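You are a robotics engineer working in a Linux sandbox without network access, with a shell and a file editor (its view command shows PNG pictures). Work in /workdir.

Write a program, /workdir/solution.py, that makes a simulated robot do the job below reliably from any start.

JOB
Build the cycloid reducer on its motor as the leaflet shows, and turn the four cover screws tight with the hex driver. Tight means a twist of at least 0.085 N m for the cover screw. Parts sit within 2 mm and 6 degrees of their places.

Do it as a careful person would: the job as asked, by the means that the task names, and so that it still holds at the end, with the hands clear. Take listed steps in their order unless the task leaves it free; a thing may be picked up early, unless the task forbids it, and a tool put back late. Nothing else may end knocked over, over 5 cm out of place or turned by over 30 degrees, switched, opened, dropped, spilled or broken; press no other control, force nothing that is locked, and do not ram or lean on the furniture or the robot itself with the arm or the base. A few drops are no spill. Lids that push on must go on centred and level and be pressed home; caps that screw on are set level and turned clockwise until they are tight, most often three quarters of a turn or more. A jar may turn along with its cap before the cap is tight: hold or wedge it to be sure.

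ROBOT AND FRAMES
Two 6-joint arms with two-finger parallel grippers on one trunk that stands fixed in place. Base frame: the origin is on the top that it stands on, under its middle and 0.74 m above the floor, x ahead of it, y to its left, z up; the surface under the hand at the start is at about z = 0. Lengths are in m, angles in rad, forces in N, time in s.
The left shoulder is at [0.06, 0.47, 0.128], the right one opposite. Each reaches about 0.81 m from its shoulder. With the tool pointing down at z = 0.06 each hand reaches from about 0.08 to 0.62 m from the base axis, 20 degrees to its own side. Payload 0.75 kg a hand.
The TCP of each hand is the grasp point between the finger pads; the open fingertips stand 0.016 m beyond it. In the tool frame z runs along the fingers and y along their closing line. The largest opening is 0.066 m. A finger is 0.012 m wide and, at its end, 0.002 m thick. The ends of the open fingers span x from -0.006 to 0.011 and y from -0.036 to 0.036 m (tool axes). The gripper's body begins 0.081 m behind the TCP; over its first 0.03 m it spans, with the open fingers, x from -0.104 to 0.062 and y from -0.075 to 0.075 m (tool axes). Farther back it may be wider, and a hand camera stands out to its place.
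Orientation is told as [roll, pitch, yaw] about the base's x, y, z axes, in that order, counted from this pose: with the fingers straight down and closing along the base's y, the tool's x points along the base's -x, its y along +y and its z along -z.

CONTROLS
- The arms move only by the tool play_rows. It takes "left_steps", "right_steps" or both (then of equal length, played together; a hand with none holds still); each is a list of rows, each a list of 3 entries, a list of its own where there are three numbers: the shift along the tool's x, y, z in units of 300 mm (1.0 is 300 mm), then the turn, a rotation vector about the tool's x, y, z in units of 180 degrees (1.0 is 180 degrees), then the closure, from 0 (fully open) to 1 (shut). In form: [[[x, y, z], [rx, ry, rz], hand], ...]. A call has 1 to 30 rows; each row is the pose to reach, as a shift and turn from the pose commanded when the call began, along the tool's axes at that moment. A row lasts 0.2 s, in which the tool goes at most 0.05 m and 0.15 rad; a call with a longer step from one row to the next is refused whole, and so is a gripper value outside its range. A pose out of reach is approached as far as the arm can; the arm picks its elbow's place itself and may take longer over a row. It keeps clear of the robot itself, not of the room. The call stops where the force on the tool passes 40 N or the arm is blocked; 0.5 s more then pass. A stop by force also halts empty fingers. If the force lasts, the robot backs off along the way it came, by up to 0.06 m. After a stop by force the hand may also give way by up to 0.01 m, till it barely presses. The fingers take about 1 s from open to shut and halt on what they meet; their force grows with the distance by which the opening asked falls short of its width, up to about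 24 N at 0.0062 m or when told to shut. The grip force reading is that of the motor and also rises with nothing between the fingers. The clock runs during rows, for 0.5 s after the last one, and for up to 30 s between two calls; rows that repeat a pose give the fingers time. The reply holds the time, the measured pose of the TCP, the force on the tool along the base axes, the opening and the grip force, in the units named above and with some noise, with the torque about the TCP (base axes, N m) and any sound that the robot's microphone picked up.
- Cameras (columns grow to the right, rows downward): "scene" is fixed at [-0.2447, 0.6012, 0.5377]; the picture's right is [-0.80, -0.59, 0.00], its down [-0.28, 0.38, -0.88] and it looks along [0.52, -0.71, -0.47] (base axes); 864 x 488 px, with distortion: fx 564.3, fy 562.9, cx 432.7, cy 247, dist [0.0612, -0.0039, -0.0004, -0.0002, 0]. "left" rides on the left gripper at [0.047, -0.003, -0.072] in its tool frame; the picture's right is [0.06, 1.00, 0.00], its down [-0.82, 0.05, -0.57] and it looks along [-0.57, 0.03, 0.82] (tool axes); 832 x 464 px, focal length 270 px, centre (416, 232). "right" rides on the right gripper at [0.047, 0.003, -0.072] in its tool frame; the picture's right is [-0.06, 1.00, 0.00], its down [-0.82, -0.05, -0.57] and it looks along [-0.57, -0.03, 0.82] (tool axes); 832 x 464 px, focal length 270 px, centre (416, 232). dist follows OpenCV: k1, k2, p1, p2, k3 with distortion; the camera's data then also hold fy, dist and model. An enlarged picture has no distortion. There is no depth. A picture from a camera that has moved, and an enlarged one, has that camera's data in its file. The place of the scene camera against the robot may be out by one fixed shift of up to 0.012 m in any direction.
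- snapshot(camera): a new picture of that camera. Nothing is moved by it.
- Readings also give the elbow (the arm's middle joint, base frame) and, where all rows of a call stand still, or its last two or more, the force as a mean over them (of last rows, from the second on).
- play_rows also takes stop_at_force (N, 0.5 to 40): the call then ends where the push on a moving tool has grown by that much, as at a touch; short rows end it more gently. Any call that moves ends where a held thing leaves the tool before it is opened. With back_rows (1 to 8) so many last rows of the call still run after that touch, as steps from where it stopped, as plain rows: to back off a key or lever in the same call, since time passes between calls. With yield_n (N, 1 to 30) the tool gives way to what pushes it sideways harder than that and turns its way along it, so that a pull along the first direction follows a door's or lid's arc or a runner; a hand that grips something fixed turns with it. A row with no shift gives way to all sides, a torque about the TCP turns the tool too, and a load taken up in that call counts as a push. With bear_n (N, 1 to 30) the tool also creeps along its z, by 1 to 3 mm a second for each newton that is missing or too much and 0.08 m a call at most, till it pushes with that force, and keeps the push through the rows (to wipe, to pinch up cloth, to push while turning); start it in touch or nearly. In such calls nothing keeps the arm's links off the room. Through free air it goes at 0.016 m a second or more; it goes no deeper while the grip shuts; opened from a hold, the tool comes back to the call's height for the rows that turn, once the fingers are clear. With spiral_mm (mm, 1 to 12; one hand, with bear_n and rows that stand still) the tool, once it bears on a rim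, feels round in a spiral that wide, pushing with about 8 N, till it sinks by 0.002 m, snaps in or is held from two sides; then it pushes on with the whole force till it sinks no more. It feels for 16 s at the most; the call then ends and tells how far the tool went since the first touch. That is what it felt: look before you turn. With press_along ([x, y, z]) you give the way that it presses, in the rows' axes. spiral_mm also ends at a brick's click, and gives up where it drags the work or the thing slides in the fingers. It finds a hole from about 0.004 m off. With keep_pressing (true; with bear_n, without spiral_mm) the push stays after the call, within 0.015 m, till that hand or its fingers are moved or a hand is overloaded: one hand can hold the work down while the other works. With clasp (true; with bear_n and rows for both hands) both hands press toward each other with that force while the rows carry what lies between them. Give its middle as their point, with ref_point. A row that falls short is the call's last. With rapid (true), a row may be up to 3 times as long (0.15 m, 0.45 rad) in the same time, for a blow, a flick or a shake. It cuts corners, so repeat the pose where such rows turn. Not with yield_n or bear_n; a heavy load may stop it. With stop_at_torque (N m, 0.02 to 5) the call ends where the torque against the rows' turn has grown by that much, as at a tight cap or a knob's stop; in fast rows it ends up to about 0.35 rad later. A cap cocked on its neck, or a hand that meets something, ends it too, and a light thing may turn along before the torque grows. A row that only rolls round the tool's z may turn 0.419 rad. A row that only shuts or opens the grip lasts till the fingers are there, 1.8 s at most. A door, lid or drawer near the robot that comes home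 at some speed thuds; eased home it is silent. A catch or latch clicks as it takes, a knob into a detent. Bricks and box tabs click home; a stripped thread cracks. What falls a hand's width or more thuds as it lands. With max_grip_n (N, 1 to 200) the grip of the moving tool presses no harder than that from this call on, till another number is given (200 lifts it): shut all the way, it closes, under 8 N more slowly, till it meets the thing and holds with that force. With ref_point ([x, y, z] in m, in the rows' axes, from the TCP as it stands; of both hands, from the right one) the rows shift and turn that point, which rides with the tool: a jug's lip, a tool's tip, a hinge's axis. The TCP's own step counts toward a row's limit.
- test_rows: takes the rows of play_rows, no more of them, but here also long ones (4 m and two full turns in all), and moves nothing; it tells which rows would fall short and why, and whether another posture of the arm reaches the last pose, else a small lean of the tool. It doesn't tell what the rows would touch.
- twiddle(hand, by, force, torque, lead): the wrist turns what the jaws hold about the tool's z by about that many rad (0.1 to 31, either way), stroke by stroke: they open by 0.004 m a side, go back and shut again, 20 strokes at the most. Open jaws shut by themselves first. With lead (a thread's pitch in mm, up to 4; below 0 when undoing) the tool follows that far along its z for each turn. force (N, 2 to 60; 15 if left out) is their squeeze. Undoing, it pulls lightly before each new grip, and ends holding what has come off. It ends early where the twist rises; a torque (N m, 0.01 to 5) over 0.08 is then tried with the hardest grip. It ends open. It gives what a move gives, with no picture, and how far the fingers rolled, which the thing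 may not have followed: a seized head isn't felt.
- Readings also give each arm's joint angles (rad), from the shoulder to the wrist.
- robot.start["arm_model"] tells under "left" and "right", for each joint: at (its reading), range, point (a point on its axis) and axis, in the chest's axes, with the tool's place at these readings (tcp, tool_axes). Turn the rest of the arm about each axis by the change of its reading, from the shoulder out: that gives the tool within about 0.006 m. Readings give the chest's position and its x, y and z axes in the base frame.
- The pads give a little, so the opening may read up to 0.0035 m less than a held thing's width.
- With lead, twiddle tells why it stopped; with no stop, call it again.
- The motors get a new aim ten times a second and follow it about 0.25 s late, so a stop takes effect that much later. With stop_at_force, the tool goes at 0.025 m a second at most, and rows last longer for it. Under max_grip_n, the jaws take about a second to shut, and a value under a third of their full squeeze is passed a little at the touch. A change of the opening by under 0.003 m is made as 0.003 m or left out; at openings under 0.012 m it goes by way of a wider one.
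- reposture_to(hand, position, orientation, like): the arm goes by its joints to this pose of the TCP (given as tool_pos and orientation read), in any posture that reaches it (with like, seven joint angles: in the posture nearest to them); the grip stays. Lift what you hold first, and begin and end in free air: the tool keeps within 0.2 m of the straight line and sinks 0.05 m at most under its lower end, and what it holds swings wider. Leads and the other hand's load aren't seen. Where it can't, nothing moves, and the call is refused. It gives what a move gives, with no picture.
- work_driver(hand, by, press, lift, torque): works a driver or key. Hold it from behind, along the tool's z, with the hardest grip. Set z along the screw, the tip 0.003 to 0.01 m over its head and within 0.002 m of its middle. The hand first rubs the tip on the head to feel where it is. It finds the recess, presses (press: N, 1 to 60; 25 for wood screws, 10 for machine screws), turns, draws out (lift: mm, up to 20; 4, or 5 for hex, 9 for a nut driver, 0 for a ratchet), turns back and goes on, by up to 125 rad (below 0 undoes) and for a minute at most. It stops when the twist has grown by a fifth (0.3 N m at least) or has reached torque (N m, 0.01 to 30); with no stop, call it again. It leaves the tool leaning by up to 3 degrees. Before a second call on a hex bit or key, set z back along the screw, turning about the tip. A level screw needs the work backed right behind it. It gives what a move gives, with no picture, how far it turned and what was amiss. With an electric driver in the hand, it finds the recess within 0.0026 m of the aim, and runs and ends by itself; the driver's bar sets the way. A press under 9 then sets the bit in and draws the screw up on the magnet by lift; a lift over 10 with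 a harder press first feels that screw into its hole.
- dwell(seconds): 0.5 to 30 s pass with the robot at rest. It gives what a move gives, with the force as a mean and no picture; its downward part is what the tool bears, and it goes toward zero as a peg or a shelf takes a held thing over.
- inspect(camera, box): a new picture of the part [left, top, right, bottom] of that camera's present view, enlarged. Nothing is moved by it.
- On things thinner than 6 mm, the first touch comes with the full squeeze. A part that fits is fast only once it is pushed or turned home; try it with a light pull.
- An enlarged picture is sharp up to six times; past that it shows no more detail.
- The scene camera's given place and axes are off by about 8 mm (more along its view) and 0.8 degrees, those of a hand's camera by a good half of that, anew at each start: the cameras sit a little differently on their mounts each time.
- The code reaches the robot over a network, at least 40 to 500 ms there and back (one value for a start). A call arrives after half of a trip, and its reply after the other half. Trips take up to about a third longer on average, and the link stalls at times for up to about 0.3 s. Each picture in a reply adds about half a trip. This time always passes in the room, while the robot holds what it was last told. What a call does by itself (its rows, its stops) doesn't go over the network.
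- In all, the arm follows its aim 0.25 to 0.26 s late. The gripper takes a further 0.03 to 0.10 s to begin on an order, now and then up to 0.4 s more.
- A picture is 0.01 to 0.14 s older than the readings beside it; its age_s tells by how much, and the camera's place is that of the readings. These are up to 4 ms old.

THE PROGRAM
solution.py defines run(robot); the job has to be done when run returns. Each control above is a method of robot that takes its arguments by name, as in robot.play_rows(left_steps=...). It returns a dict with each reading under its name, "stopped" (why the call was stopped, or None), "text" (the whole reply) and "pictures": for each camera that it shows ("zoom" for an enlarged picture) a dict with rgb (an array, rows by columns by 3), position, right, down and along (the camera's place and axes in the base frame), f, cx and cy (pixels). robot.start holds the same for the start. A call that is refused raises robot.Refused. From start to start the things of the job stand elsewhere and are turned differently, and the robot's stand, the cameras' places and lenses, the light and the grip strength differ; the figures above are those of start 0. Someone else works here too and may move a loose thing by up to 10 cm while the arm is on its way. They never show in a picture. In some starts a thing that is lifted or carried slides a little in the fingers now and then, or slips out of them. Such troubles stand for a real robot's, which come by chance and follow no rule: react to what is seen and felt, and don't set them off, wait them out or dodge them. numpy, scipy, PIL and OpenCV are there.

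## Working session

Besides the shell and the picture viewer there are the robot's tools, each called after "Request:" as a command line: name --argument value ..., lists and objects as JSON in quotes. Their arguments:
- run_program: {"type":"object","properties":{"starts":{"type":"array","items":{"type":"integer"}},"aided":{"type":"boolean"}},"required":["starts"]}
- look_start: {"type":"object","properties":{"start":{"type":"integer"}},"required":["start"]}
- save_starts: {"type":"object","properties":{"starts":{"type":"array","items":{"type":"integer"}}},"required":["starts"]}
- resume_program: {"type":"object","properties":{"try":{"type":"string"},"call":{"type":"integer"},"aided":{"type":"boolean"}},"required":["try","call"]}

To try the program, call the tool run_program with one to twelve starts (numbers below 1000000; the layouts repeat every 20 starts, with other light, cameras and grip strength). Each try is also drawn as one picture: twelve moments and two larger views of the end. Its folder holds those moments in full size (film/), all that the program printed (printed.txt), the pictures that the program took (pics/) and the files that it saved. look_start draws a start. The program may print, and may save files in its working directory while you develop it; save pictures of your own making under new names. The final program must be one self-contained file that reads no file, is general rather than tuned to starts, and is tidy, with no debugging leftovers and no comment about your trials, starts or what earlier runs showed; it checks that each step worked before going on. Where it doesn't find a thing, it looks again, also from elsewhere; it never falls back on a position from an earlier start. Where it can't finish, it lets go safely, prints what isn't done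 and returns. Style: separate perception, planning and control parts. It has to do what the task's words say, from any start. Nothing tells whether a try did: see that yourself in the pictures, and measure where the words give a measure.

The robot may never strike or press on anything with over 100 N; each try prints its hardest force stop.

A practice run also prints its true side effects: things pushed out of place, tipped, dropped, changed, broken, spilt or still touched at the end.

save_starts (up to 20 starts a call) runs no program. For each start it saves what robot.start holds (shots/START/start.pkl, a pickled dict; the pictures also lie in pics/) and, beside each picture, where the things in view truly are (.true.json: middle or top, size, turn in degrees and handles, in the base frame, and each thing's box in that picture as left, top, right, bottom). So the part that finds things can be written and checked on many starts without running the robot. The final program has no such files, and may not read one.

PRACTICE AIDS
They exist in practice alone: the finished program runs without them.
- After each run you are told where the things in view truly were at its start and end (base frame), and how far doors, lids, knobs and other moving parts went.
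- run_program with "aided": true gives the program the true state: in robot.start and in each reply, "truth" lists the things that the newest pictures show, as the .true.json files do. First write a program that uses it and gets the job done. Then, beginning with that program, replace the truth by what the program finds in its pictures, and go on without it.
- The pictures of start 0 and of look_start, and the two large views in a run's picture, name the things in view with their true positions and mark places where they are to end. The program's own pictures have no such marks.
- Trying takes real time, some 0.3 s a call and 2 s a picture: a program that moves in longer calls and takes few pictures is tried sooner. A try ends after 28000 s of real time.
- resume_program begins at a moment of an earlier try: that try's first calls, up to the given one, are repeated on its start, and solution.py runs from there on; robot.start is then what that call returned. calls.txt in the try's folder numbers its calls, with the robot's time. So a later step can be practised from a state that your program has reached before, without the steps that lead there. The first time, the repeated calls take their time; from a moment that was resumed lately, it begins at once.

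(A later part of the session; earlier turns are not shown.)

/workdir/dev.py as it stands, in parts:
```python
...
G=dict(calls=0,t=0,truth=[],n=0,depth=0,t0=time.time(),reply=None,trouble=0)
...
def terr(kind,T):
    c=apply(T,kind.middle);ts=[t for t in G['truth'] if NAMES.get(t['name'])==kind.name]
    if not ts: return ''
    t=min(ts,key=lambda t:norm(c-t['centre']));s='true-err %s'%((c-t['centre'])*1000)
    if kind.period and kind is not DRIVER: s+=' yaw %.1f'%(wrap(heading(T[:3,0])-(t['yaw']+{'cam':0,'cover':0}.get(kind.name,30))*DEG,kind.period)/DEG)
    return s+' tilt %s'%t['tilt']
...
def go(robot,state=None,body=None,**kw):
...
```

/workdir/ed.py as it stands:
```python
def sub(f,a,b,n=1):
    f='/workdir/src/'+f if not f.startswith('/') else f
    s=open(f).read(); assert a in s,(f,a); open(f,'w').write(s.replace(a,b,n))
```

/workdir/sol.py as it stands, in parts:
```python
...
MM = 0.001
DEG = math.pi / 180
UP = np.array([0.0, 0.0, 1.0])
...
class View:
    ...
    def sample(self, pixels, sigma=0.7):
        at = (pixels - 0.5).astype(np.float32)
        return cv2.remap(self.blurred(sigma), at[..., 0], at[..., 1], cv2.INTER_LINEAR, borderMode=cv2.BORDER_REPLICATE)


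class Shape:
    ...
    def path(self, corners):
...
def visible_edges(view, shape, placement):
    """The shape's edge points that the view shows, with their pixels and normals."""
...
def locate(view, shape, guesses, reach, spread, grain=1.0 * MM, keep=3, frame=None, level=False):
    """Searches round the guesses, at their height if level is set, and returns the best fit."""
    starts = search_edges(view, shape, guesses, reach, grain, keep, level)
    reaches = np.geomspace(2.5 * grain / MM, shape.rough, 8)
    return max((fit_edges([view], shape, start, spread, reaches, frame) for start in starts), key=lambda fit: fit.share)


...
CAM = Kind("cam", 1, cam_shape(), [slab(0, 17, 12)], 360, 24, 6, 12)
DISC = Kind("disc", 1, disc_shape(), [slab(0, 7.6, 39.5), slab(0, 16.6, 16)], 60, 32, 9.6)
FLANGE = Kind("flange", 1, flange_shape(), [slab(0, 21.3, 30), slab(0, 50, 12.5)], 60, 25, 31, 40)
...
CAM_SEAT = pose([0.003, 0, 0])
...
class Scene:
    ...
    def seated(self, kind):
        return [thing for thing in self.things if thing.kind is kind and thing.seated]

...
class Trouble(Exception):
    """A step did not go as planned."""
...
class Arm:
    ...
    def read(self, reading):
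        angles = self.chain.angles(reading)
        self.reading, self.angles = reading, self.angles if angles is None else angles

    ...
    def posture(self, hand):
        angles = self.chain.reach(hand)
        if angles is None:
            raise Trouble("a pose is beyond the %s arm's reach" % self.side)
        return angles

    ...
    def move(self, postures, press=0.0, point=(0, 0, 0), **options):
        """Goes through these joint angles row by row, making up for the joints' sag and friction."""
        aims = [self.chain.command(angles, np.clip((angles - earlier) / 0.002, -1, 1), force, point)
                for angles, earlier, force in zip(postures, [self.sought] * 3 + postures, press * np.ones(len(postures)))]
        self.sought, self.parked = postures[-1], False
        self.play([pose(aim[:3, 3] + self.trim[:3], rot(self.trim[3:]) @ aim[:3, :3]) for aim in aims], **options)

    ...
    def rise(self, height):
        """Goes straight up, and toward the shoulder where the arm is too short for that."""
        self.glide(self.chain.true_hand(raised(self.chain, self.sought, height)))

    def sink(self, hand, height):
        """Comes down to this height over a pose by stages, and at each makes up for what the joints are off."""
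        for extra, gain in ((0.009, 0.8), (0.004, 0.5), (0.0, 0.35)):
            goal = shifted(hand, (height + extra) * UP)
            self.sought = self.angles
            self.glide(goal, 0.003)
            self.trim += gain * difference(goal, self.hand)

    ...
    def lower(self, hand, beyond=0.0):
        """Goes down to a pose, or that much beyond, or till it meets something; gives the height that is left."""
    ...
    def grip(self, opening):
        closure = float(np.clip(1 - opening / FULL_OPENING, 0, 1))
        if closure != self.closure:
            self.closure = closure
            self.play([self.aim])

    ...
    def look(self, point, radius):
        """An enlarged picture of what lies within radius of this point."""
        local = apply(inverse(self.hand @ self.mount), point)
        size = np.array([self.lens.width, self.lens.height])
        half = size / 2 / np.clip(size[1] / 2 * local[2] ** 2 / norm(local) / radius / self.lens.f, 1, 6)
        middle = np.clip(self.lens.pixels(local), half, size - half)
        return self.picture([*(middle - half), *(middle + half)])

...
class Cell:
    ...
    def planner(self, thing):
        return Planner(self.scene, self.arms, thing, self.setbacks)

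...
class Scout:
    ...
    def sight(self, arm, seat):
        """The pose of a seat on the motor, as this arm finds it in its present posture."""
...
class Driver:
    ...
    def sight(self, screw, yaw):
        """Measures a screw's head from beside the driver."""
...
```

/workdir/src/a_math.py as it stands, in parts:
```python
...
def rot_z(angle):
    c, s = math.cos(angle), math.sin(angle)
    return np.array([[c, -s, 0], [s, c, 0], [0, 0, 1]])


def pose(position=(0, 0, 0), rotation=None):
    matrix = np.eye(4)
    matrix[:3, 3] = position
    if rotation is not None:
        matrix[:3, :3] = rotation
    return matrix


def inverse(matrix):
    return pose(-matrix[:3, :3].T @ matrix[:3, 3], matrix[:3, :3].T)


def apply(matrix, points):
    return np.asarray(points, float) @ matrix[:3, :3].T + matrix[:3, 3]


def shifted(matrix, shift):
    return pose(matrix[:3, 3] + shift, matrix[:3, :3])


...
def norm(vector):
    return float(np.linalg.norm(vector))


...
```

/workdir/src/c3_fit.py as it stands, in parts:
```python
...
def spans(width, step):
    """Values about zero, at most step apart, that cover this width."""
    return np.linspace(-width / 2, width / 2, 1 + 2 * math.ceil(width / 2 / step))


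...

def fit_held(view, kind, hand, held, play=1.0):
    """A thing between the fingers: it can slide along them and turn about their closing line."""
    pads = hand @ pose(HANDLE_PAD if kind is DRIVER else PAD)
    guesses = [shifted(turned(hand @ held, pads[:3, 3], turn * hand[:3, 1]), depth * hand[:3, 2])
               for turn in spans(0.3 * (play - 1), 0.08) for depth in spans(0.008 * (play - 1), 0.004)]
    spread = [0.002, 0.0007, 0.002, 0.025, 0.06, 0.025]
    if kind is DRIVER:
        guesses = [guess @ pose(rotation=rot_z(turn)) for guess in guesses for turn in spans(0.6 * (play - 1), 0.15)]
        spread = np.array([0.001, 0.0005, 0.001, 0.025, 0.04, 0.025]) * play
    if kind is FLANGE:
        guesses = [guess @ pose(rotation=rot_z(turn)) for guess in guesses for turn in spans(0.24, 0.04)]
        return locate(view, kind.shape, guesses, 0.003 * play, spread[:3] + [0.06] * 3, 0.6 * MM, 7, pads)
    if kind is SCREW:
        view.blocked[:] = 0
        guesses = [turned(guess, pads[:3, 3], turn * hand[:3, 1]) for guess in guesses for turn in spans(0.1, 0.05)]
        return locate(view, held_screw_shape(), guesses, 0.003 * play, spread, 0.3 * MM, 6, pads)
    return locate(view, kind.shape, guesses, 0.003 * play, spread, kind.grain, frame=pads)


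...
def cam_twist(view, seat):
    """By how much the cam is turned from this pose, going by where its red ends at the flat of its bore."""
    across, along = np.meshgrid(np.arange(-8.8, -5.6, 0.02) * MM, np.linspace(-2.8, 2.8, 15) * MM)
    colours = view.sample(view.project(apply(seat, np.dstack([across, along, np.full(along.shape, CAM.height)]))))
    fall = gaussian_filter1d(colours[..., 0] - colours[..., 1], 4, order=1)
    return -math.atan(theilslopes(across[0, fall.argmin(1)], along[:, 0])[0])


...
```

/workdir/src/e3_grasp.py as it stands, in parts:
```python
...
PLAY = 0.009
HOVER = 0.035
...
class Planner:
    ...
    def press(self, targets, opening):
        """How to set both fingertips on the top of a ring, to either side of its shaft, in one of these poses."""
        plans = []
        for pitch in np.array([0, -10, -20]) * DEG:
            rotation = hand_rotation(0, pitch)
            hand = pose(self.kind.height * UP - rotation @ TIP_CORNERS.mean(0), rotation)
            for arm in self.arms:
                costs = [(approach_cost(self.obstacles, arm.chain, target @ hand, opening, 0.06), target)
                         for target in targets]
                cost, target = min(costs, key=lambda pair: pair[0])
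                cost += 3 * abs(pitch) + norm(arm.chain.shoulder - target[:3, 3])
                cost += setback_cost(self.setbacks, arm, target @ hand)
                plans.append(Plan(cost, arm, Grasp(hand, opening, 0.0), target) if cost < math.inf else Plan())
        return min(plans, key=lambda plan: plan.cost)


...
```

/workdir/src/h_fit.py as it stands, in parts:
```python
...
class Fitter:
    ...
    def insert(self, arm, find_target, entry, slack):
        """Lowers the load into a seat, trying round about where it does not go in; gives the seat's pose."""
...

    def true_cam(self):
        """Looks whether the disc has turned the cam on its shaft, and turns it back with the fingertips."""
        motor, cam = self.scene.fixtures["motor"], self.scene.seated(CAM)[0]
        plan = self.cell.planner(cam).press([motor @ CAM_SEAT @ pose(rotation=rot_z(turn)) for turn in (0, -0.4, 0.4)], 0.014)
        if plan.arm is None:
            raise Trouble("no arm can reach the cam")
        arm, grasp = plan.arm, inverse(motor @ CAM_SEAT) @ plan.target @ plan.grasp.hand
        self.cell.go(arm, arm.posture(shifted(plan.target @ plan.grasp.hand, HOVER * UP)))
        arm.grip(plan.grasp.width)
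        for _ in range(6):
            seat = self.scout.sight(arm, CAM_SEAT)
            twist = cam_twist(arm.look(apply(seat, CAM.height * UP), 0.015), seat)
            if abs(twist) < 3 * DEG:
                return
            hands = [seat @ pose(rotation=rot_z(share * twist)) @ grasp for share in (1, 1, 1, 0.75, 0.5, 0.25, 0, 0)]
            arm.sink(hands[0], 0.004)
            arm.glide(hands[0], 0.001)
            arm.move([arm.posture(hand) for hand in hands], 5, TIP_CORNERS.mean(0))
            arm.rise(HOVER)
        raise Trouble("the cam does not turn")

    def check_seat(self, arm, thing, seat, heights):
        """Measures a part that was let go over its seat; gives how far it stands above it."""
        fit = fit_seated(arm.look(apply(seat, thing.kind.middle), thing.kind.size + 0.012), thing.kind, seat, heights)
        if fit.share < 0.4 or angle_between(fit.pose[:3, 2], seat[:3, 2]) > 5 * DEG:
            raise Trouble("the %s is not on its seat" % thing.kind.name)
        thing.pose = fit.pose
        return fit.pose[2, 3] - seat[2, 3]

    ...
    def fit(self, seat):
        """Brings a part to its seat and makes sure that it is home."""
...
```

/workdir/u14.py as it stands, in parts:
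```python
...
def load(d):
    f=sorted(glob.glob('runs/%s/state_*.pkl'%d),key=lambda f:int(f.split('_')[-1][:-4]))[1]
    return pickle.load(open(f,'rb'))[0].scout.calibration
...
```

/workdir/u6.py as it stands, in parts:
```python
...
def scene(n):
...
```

```bash
cd /workdir
python3 - <<'E'
from ed import sub
s=open('src/h_fit.py').read();a=s.index('    def true_cam');b=s.index('    def check_seat(')
s=s[:a]+'''    def true_cam(self):
        """Looks whether the disc has turned the cam on its shaft, and nudges the disc sideways till it is true."""
        disc, seat = self.scene.seated(DISC)[0], self.scene.fixtures["motor"] @ CAM_SEAT
        targets = [seat @ pose(-0.005 * UP, rot_z(turn)) for turn in (0, -0.4, 0.4)]
        plan = self.cell.planner(disc).press(targets, DISC.width + PLAY)
        if plan.arm is None:
            raise Trouble("no arm can reach the cam")
        arm, grasp = plan.arm, inverse(seat) @ plan.target @ plan.grasp.hand
        self.cell.go(arm, arm.posture(shifted(seat @ grasp, HOVER * UP)))
        arm.grip(plan.grasp.width)
        seat, reaches = self.scout.sight(arm, CAM_SEAT), {1: 0.0035, -1: 0.0035}
        hand = seat @ grasp
        for tries in range(16):
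            twist = cam_twist(arm.look(apply(seat, CAM.height * UP), 0.015), seat)
            if abs(twist) < (2.5 + 0.12 * tries) * DEG:
                return arm.rise(HOVER)
            if not tries:
                arm.sink(hand, 0.008)
                arm.lower(hand)
            way = 1 if twist < 0 else -1
            reaches[way] += 0.0004
            arm.move([arm.posture(shifted(hand, way * share * reaches[way] * hand[:3, 1]))
                      for share in (0.4, 0.7, 0.9, 1, 1, 1, 0.5, 0, 0)])
        raise Trouble("the cam does not turn")

'''+s[b:]
open('src/h_fit.py','w').write(s)
sub('c3_fit.py','''        guesses = [guess @ pose(rotation=rot_z(turn)) for guess in guesses for turn in spans(0.24, 0.04)]
        return locate(view, kind.shape, guesses, 0.003 * play, spread[:3] + [0.06] * 3, 0.6 * MM, 7, pads)
''','''        fit = locate(view, kind.shape, guesses, 0.003 * play, spread, kind.grain, frame=pads)
        fit.pose = max((fit.pose @ pose(rotation=rot_z(turn)) for turn in spans(24 * DEG, 0.4 * DEG)),
                       key=lambda placement: pin_contrast(view, placement))
        return fit
''')
sub('c3_fit.py','''def fit_held(''','''def pin_contrast(view, flange):
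    """How much the hue changes across the outlines of the pins of a flange in this pose."""
    points, pixels, normals = visible_edges(view, FLANGE.shape, flange)
    inner, outer = view.sample(pixels + np.array([[[-1.5]], [[1.5]]]) * normals, 1.0)
    step = (outer - inner)[points[:, 2] < 0.016]
    return np.linalg.norm(step - 0.75 * step.mean(1, keepdims=True), axis=1).sum() / (len(step) + 5)


def fit_held(''')
sub('e3_grasp.py','"""How to set both fingertips on the top of a ring, to either side of its shaft, in one of these poses."""','"""How to bring the open fingertips to the level of its top, on either side, with the thing in one of these poses."""')
E
python3 build.py; cat > u38.py <<'E'
import glob
from dev import *
for d in ['042_start0','042_start5','044_start16','044_start2','056_start16','044_start4']:
    f=sorted(glob.glob('runs/%s/fits/*held_flange.pkl'%d))[-1]
    name,a,kw,P,truth=pickle.load(open(f,'rb'));G['truth']=truth;v,k,h,g=a[:4];o=[]
    for e in (-7,-4,0,3,6):
        r=fit_held(v,k,h,g@pose(rotation=rot_z(e*DEG)));o.append('%s(%.2f)'%(terr(k,r.pose).split('yaw')[1][:5],r.share))
    print(d,*o,np.round([pin_contrast(v,r.pose@pose(rotation=rot_z(e*DEG))) for e in range(-14,15)]).astype(int))
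E
python3 u38.py
cat > solution.py <<'E'
import sys; sys.path.insert(0,'/workdir'); import dev
def run(robot): dev.go(robot,state='/workdir/runs/044_start16/state_412.pkl',max_trouble=2,until=lambda j: len(j.scene.seated(dev.FLANGE))>0)
E
```

```text
042_start0  0.2 (0.53)  0.3 (0.55)  0.5 (0.56)  0.3 (0.56)  0.1 (0.52) [13 11  6  6  6  5  7  8  8  9 13 17 20 32 42 34 24 19 17 13 12 12 11 11 12 12 13 14 12]
042_start5  0.3 (0.58)  0.4 (0.60)  0.4 (0.59)  0.7 (0.59)  0.2 (0.56) [11  8  6  6  5  5  6  7  7  7 10 13 19 27 36 30 17 11  8  8  9  9  8  7  7  8  8  8  8]
044_start16  -0.3(0.56)  -0.3(0.58)  -0.4(0.58)  -0.3(0.58)  -0.3(0.57) [11  9  8  7  8  9 10 11 13 14 16 19 22 29 36 27 21 18 15 12 11  9  8  6  7  6  5  7 11]
044_start2  -0.4(0.49)  -0.4(0.52)  -0.3(0.54)  -0.1(0.55)  0.0 (0.49) [ 7  7  7  7  7  8  8  7  6  8 11 17 20 31 37 29 20 15 12 11 10  8  7  9 10 10 11 10 10]
056_start16  -0.4(0.57)  -0.4(0.58)  -0.2(0.57)  0.0 (0.56)  -0.2(0.58) [12 10  7  7  7  7  8  9 10 11 13 16 18 23 32 22 15 13 13 11 10  9  7  7  7  7  6  6  9]
044_start4  -1.1(0.62)  -1.3(0.61)  -1.3(0.62)  -1.0(0.63)  -1.4(0.64) [ 7 10 10  8  8  8  9 10 10 10 10  9  7 13 19 16 11  9  8  8  8  9  8  7  6  6  7  8  6]
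```

Request:
resume_program --try "044_start16" --call 412 --aided true

```text
start 16: the program ran to its end; ended at 690 s after 53 calls; force stops 0; side effects: none; picture: runs/059_start16/film.png
truly, at the start (base frame, m): ring roller middle [0.298, 0.286, 0.008], turned -166.0 degrees; ring roller middle [0.267, 0.397, 0.008], turned 29.0 degrees; ring roller middle [0.247, 0.438, 0.008], turned 48.0 degrees; ring roller middle [0.462, 0.224, 0.008], turned 119.0 degrees; ring roller middle [0.206, 0.466, 0.008], turned 140.0 degrees; ring roller middle [0.386, 0.189, 0.008], turned 130.0 degrees; ring roller middle [0.169, 0.081, 0.008], turned 41.0 degrees; eccentric cam middle [0.312, 0.225, 0.009], turned 43.0 degrees; cycloid disc middle [0.407, 0.297, 0.009], turned 110.0 degrees; output flange middle [0.425, -0.075, 0.025], turned -156.0 degrees; output bearing middle [0.151, -0.202, 0.006], turned 29.0 degrees; reducer cover middle [0.372, -0.286, 0.01], turned 97.0 degrees; cover screw middle [0.388, -0.177, 0.004], turned -137.0 degrees; cover screw middle [0.491, 0.175, 0.004], turned 63.0 degrees; cover screw middle [0.439, -0.15, 0.004], turned -11.0 degrees; stubby hex driver middle [0.335, -0.155, 0.067], turned -90.0 degrees
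truly, at the end (base frame, m): ring roller middle [0.389, 0.109, 0.068], turned 178.0 degrees; ring roller middle [0.351, 0.11, 0.068], turned -11.0 degrees; ring roller middle [0.327, 0.08, 0.068], turned 4.0 degrees; ring roller middle [0.37, 0.026, 0.068], turned 91.0 degrees; ring roller middle [0.335, 0.043, 0.068], turned 140.0 degrees; ring roller middle [0.405, 0.043, 0.068], turned 111.0 degrees; ring roller middle [0.413, 0.08, 0.068], turned 71.0 degrees; eccentric cam middle [0.37, 0.067, 0.069], turned -92.0 degrees; cycloid disc middle [0.37, 0.067, 0.069], turned 91.0 degrees; output flange middle [0.37, 0.07, 0.086], turned -150.0 degrees; output bearing middle [0.151, -0.202, 0.006], turned 29.0 degrees; reducer cover middle [0.372, -0.286, 0.01], turned 97.0 degrees; cover screw middle [0.388, -0.177, 0.004], turned -137.0 degrees; cover screw middle [0.491, 0.175, 0.004], turned 63.0 degrees; cover screw middle [0.246, 0.107, 0.004], turned -162.0 degrees; cover screw middle [0.439, -0.15, 0.004], turned -11.0 degrees
stopped by dev
calls 465 sim 690 real 77 troubles 0
```

```bash
cd /workdir && cut -c1-170 runs/059_start16/log.txt | grep -v assembly
```

```text
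[417 620s] 072_camtwist -7.7 true [-8.0]
[420 625s] sink -> [ 0.2  0.8 -2.2  0.2 -0.1  0.2] trim [ 1.3 -1.   1.3]
[423 629s] lower -> [ 0.2  1.   0.8  0.1 -0.1  0.1] F[-6.7, 8.5, -2.1]
[425 631s] 073_camtwist -3.6 true [-3.0]
[427 634s] 074_camtwist -1.9 true [-2.0]
[428 636s] fit ===== flange 0
[431 645s]  075_fallen_flange 0.57/546 [ 0.3 -0.4  1.1 -0.6  0.  -6.1] true-err [-20.   -4.3   1.1] yaw -0.1 tilt 0 0.1s
[431 645s]  take right flange at [405. -79.  26.] lean 23 cost 0.3
[434 650s]   076_resting_flange 0.68/482 [-0.1 -0.9  0.3  0.2  0.2 -0. ] true-err [-20.2  -5.1   1.4] yaw -0.1 tilt 0 0.1s
[437 653s]   sink -> [-0.9  0.6 -0.5 -0.   0.2  0.3] trim [-0.9  0.2 -0.3]
[445 663s]   lower -> [ 0.1  0.2 -0.1 -0.  -0.  -0.1] F[2.2, 3.0, 4.4]
[447 666s]  take -> w 24.2
[448 669s]  insert right lean 24
[449 669s]   077_held_flange 0.60/403 [-0.2 -0.4  0.5  0.6 -0.8 -0.4] true-err [-17.4  -3.4   0.6] yaw -0.7 tilt 1 0.1s
[449 669s]   078_held_flange 0.60/403 [-0.2 -0.4  0.5  0.6 -0.8 -0.4] true-err [-17.4  -3.4   0.6] yaw -0.7 tilt 1 0.1s
[453 672s]   sink -> [ 0.2 -0.1  0.2 -0.2 -0.1  0. ] trim [-0.3  0.7  1. ]
[459 680s]   lower -> [ 1.   1.   9.6  0.4 -0.3 -0.1] F[6.1, 11.8, 8.3]
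[460 684s]   circle -> [-0.5 -1.   0.5 -0.6  0.6  0.2] F[9.2, 15.8, 5.0] (0.0025, 5)
[461 686s]   lower -> [-0.1 -0.3  0.4 -0.3  0.2  0.3] F[4.8, 8.9, 8.2]
[465 690s]  080_seated_flange 0.64/485 [-0.   0.4  0.1 -0.5  0.1 -0.1] true-err [-17.4  -3.4   0. ] yaw -0.4 tilt 0 0.0s
```

```bash
cd /workdir && ls && wc -l src/*.py sol.py && cat solution.py
```

```text
__pycache__
an1.py
ba0.py
build.py
dev.py
devlib.py
dv.py
ed.py
ex.py
exp.py
g2.py
g3.py
g4.py
g5.py
g6.py
g7.py
g_finger.py
g_finger2.py
g_motor.py
geo.py
l1.py
l2.py
l3.py
montage.py
pics
runs
s1.py
s2.py
s3.py
s4.py
s5.py
s6.py
shots
sol.py
solution.py
src
start0
t1.py
t2.py
t3.py
t4.py
t5.py
t6.py
t7.py
t8.py
u1.py
u10.py
u11.py
u12.py
u13.py
u14.py
u15.py
u16.py
u17.py
u18.py
u19.py
u2.py
u20.py
u21.py
u22.py
u23.py
u24.py
u25.py
u26.py
u27.py
u28.py
u29.py
u3.py
u30.py
u31.py
u32.py
u33.py
u34.py
u35.py
u36.py
u37.py
u38.py
u39.py
u4.py
u5.py
u6.py
u7.py
u8.py
u9.py
v
   119 src/a_math.py
   259 src/b_vision.py
   159 src/c1_parts.py
   161 src/c2_spot.py
   109 src/c3_fit.py
    75 src/d_chain.py
    46 src/d_chain2.py
   123 src/e1_plan.py
   121 src/e2_scene.py
   227 src/e3_grasp.py
    52 src/e4_drive.py
   182 src/f_arm.py
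   150 src/g_cell.py
   169 src/h_fit.py
   227 src/i_drive.py
    92 src/z_run.py
  2271 sol.py
  4542 total
import sys; sys.path.insert(0,'/workdir'); import dev
def run(robot): dev.go(robot,state='/workdir/runs/044_start16/state_412.pkl',max_trouble=2,until=lambda j: len(j.scene.seated(dev.FLANGE))>0)
```

```bash
cd /workdir && cat src/i_drive.py src/z_run.py
```

```text
# ======================================================================================
# Control: driving the screws
# ======================================================================================

THREAD_PITCH = 1.0 * MM
SOCKET_DEPTH = 3.6 * MM
SOCKET_PLAY = 4 * DEG
LEAD_IN = 7 * DEG
TIGHT_TORQUE = 0.1


class Socket:
    """The socket in a screw's head: where its rim is, the yaw at which the bit fits, and how far it has yet to sink."""

    def __init__(self, top, yaw, left):
        self.top, self.yaw, self.left = top, yaw, left

    @property
    def nearly_down(self):
        return self.left < 0.0017

    def follow(self, yaw):
        """Takes in that the screw was turned to this yaw."""
        sunk = (self.yaw - yaw) / (2 * math.pi) * THREAD_PITCH
        self.top, self.yaw, self.left = self.top - sunk * UP, yaw, self.left - sunk

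    def wind_back(self, high):
        """Takes for its yaw the greatest one, up to high, at which the bit fits too."""
        self.yaw = high - (high - self.yaw) % SIXTH


class Driver:
    """Works the hex driver stroke by stroke.  first_hold is how it lay in the hand when it was taken."""

    def __init__(self, cell, scout, fitter):
        self.cell, self.scene, self.scout, self.fitter = cell, cell.scene, scout, fitter
        self.first_hold, self.aim = None, None

    @property
    def arm(self):
        return next((arm for arm in self.cell.arms if arm.load and arm.load.kind is DRIVER), None)

    @property
    def tip(self):
        return apply(self.arm.hand, self.arm.held[:3, 3])

    def hand_for(self, tip, yaw):
        return pose(tip, rot_z(yaw)) @ inverse(self.arm.held)

    def slipped(self):
        moved = pose_twist(inverse(self.first_hold) @ self.arm.held)
        return norm(moved[3:]) > 8 * DEG or abs(moved[2]) > 0.007

    def span(self, screw):
        return stroke_span(self.scene.obstacles(self.scene.tool), self.arm.chain, self.arm.held, screw.top)

    def guide(self, top, stations, press=0.0, straighten=0.0, **options):
        """Takes the bit through stations, each a yaw and the height (mm) of its tip over a point.

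        With straighten, the hand leans so as to undo that share of the driver's slip in the fingers.
        """
        arm = self.arm
        grasp = inverse(straightened(arm.held, self.first_hold, straighten))
        arm.move([arm.posture(pose(top + height * MM * UP, rot_z(yaw)) @ grasp) for yaw, height in stations],
                 press, arm.held[:3, 3], **options)

    def go_beside(self, point, yaw):
        """Brings the bit next to a point, so that the camera has a free view of it."""
        arm, hand = self.arm, self.hand_for(point, yaw)
        ahead = unit((point - apply(hand, arm.mount[:3, 3])) * (1, 1, 0))
        self.cell.go(arm, arm.posture(shifted(hand, 0.022 * UP - 0.03 * ahead + 0.014 * np.cross(UP, ahead))))
        self.scout.check_hold(arm)

    def poise(self, point, yaw):
        """Brings the bit's tip exactly over a point, and close to it."""
        self.arm.sink(self.hand_for(point, yaw), 0.004)
        self.arm.sought = self.arm.angles

    def equip(self, screws):
        """Sees to it that an arm holds the driver in a way that suits the first of these screws."""
        if self.arm and (self.slipped() or not self.span(screws[0])):
            self.stow()
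        if not self.arm:
            tool, heads, arms = self.scene.tool, [screw.top for screw in screws], self.cell.arms
            self.scout.observe(sorted(arms, key=lambda arm: norm(arm.chain.shoulder - tool.middle)), tool)
            plan = plan_driver(self.scene.obstacles(tool), arms, tool.pose, heads, self.cell.setbacks)
            if plan.arm is None:
                raise Trouble("no way to bring the driver to the screw")
            self.first_hold = inverse(plan.grasp.hand)
            self.fitter.take(plan.arm, tool, plan.grasp)
            self.scout.check_hold(plan.arm)
            self.first_hold = plan.arm.held

    def enter_stand(self, mouth, yaw):
        """Sets the bit down on the stand till it finds the hole; gives where that is."""
        arm, aim = self.arm, Aim(0.55 * MM)
        self.cell.go(arm, arm.posture(self.hand_for(mouth + 0.016 * UP, yaw)))
        for _ in range(20):
            shift = aim.shift
            self.poise(mouth + shift, yaw)
            self.guide(mouth + shift, [(yaw, z) for z in (3, 2, 1, 0, -1, -2, -3, -4, -5, -5)])
            if self.tip[2] < mouth[2] - 0.0025:
                return mouth + shift
            aim.learn((shift + self.tip - mouth) / 2, False)
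            self.guide(mouth + shift, [(yaw, z) for z in (-1, 3, 7, 11, 16)])
            self.scout.check_hold(arm)
        raise Trouble("the bit does not find the hole in the stand")

    def stow(self):
        """Puts the driver back into its stand as it stood."""
        arm, tool = self.arm, self.scene.tool
        mouth, yaw = apply(tool.pose, STAND_DEPTH * UP), heading(tool.pose[:3, 0])
        self.go_beside(mouth, yaw)
        fit = fit_hole(arm.look(mouth, 0.02), mouth)
        foot = self.enter_stand(fit.pose[:3, 3] if fit.share > 0.6 else mouth, yaw) - STAND_DEPTH * UP
        if arm.lower(self.hand_for(foot, yaw)) > 0.005:
            raise Trouble("the driver does not go down in its stand")
        self.fitter.release(arm)
        fit = fit_resting(arm.look(tool.middle, DRIVER.size + 0.012), DRIVER, pose(foot, rot_z(yaw)), 0.005, 0.3)
        if fit.share < 0.35:
            raise Trouble("the driver is not to be seen in its stand")
        tool.pose = pose(foot, rot_z(heading(fit.pose[:3, 0])))

    def sight(self, screw, yaw):
        """Measures a screw's head from beside the driver."""
        arm, motor = self.arm, self.scene.fixtures["motor"]
        self.go_beside(screw.top, yaw)
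        place = pose([*apply(inverse(motor), screw.top)[:2], TIGHT_HEIGHT])
        tight = self.scout.sight(arm, place)
        view = arm.look(screw.top, 0.02)
        fit = fit_seated(view, SCREW, tight, np.arange(0, 0.008, 0.0015))
        if fit.share < 0.35:
            raise Trouble("a screw's head is not to be seen")
        left = fit.pose[2, 3] - tight[2, 3]
        screw.pose = motor @ shifted(place, left * UP)
        return Socket(apply(fit.pose, SCREW.height * UP), heading(fit_socket(view, fit.pose).pose[:3, 0]), left)

    def set_bit(self, socket):
        """Presses the bit onto the head, turning it through the socket's play; True if it went in."""
        shift, yaw = self.aim.shift, socket.yaw
        self.poise(socket.top + shift, yaw + LEAD_IN)
        stations = [(yaw + LEAD_IN, z) for z in (3, 1, -1, -2, -2)] + [(yaw + a * DEG, -2) for a in (5, 3, 1, -1, -2)]
        self.guide(socket.top + shift, stations, np.r_[0, 0, 0, 3, 7, [10] * 5])
        felt = self.tip - socket.top
        entered = felt[2] < -0.6 * SOCKET_DEPTH
        self.aim.learn((shift + felt) / 2, entered)
        if entered:
            socket.top = socket.top + 0.4 * (felt[2] + SOCKET_DEPTH) * UP
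        else:
            socket.follow(yaw - SOCKET_PLAY)
        return entered

    def resisted(self, opening, move, *args):
        """Makes a turning move; True if the twist stopped the hand or forced the fingers from this opening."""
        try:
            move(*args, stop_at_torque=TIGHT_TORQUE)
        except Stopped as stop:
            if "torque" not in str(stop):
                raise
            return True
        return abs(self.arm.opening - opening) > 0.00025

    def turn(self, socket, end, opening):
        """Turns the screw clockwise, by short steps near the end of its thread; True as soon as it resists."""
        start, (step, row) = socket.yaw - 2 * DEG, (0.3, 0.07) if socket.nearly_down else (6, 0.125)
        marks = np.linspace(start, end, math.ceil((start - end) / step) + 1)
        for high, low in zip(marks, marks[1:]):
            stations = [(yaw, -2) for yaw in np.linspace(high, low, math.ceil((high - low) / row) + 1)[1:]]
            socket.follow(low + SOCKET_PLAY)
            if self.resisted(opening, self.guide, socket.top + self.aim.shift, stations, 6, 0.5):
                return True
        return False

    def still_resists(self, opening):
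        """Eases off and tries the screw again."""
        arm, tip = self.arm, self.tip
        arm.nudge([turned(pose(-0.002 * UP), tip, a * DEG * UP) for a in (3, 6, 6)])
        steps = [turned(pose(), tip, -a * DEG * UP) for a in range(2, 15, 2)]
        return any(self.resisted(opening, arm.nudge, steps) for _ in range(2))

    def withdraw(self):
        """Takes the twist off the bit and lifts it out of the socket."""
        arm, tip = self.arm, self.tip
        arm.nudge([turned(pose(z * MM * UP), tip, 8 * DEG * UP) for z in (0, 0, 0, 4, 8, 12, 18, 26, 35)])
        arm.renew_aim()
        self.scout.check_hold(arm)

    def return_stroke(self, socket, high):
        """Draws the bit out of the socket and takes it back to where the next stroke begins."""
        start = socket.yaw
        socket.wind_back(high)
        back = np.linspace(start, socket.yaw + LEAD_IN, math.ceil((socket.yaw - start) / 0.135) + 2)
        stations = [(start, z) for z in (-2, -2, 2, 6, 10, 14)] + [(yaw, 15) for yaw in back]
        self.guide(socket.top + self.aim.shift, stations, np.r_[4, np.zeros(len(stations) - 1)])
        self.scout.check_hold(self.arm)

    def work(self, socket, low, high):
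        """Makes strokes between these yaws for as long as that goes well; True once the screw holds fast."""
        arm, misses = self.arm, 0
        socket.wind_back(high)
        self.cell.go(arm, arm.posture(self.hand_for(socket.top + 0.016 * UP, socket.yaw + LEAD_IN)))
        for _ in range(45):
            opening = arm.opening
            misses = 0 if self.set_bit(socket) else misses + 1
            if not misses and self.turn(socket, low, opening):
                fast = self.still_resists(opening)
                self.withdraw()
                return fast
            self.return_stroke(socket, high)
            if misses == 2 or self.slipped():
                break
        return False

    def tighten(self, screws):
        """Turns the first of these screws till it holds fast and its head is seen to be down."""
        screw, self.aim = screws[0], Aim(0.8 * MM)
        for _ in range(30):
            self.equip(screws)
            span = self.span(screw)
            if not span:
                raise Trouble("no room to turn the driver")
            if self.work(self.sight(screw, span[1]), *span) and self.sight(screw, span[1]).nearly_down:
                screw.tight = True
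                return
        raise Trouble("a screw does not get tight")


# ======================================================================================
# The job
# ======================================================================================


class Job:
    def __init__(self, robot):
        self.robot, self.cell = robot, Cell(robot)
        self.scene, self.scout = self.cell.scene, Scout(self.cell)
        self.fitter = Fitter(self.cell, self.scout)
        self.driver = Driver(self.cell, self.scout, self.fitter)
        self.unsure, self.cam_true = False, False

    def persist(self, step, tries):
        """Runs a step; after trouble it backs off and tries again."""
        for _ in range(tries):
            try:
                return step()
            except (Trouble, self.robot.Refused) as trouble:
                print("Trying again, since", trouble)
                with contextlib.suppress(Trouble, self.robot.Refused):
                    self.back_off()
        raise Trouble("too many tries")

    def back_off(self):
        """Remembers where it went wrong, and lifts the hand off whatever it touches."""
        arm, self.unsure = self.cell.active, True
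        self.cell.setbacks.append((arm, arm.hand))
        if arm.load and arm.opening < 0.6 * arm.load.kind.width:
            self.scene.things.remove(arm.load)
            arm.load = None
        if not arm.load:
            arm.grip(max(arm.opening, FULL_OPENING * (1 - arm.closure)) + PLAY * (arm.closure == 1))
        if arm.hand[2, 3] < 0.25:
            arm.rise(HOVER)

    def empty_hands(self):
        for arm in self.cell.arms:
            if arm is self.driver.arm:
                self.driver.stow()
            elif arm.load:
                plan = self.cell.planner(arm.load).put_away(arm)
                if plan.arm is None:
                    raise Trouble("no place to set the %s down" % arm.load.kind.name)
                self.fitter.set_down(arm, plan.target)

    def fit_next(self, kind):
        self.empty_hands()
        if self.unsure or not self.scene.loose(kind):
            self.scene.find_parts(self.scout.views(self.scout.survey()))
            self.unsure = False
        if not self.scene.loose(kind):
            raise Trouble("no %s is to be seen" % kind.name)
        self.fitter.fit(self.scene.next_seat(kind))

    def build(self):
        self.persist(self.scout.get_bearings, 3)
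        for kind in PARTS:
            while len(self.scene.seated(kind)) < kind.count:
                self.cell.setbacks.clear()
                self.persist(lambda: self.fit_next(kind), 10)
            if kind is DISC and not self.scene.seated(FLANGE):
                with contextlib.suppress(Trouble):
                    self.persist(self.fitter.true_cam, 2)
                    self.cam_true = True
        screws = self.scene.seated(SCREW)
        screws = [screw for screw in screws[::2] + screws[1::2] if not screw.tight]
        while screws:
            self.cell.setbacks.clear()
            self.persist(lambda: self.driver.tighten(screws), 6)
            screws.pop(0)

    def leave(self):
        self.empty_hands()
        for arm in sorted(self.cell.arms, key=lambda arm: arm is not self.cell.active):
            self.cell.park(arm)

    def undone(self):
        missing = ["%d of %d %s not fitted" % (kind.count - len(self.scene.seated(kind)), kind.count, kind.name)
                   for kind in PARTS if len(self.scene.seated(kind)) < kind.count]
        slack = SCREW.count - sum(screw.tight for screw in self.scene.seated(SCREW))
        return (missing + ["%d screws not tight" % slack] * (slack > 0) + ["the cam not set true"] * (not self.cam_true)
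                + ["the %s still in the hand" % arm.load.kind.name for arm in self.cell.arms if arm.load])


def run(robot):
    job = Job(robot)
    with contextlib.suppress(Trouble):
        job.build()
    with contextlib.suppress(Trouble):
        job.persist(job.leave, 4)
    print("Not done: " + "; ".join(job.undone()) if job.undone() else "The reducer is built and its screws are tight.")
```

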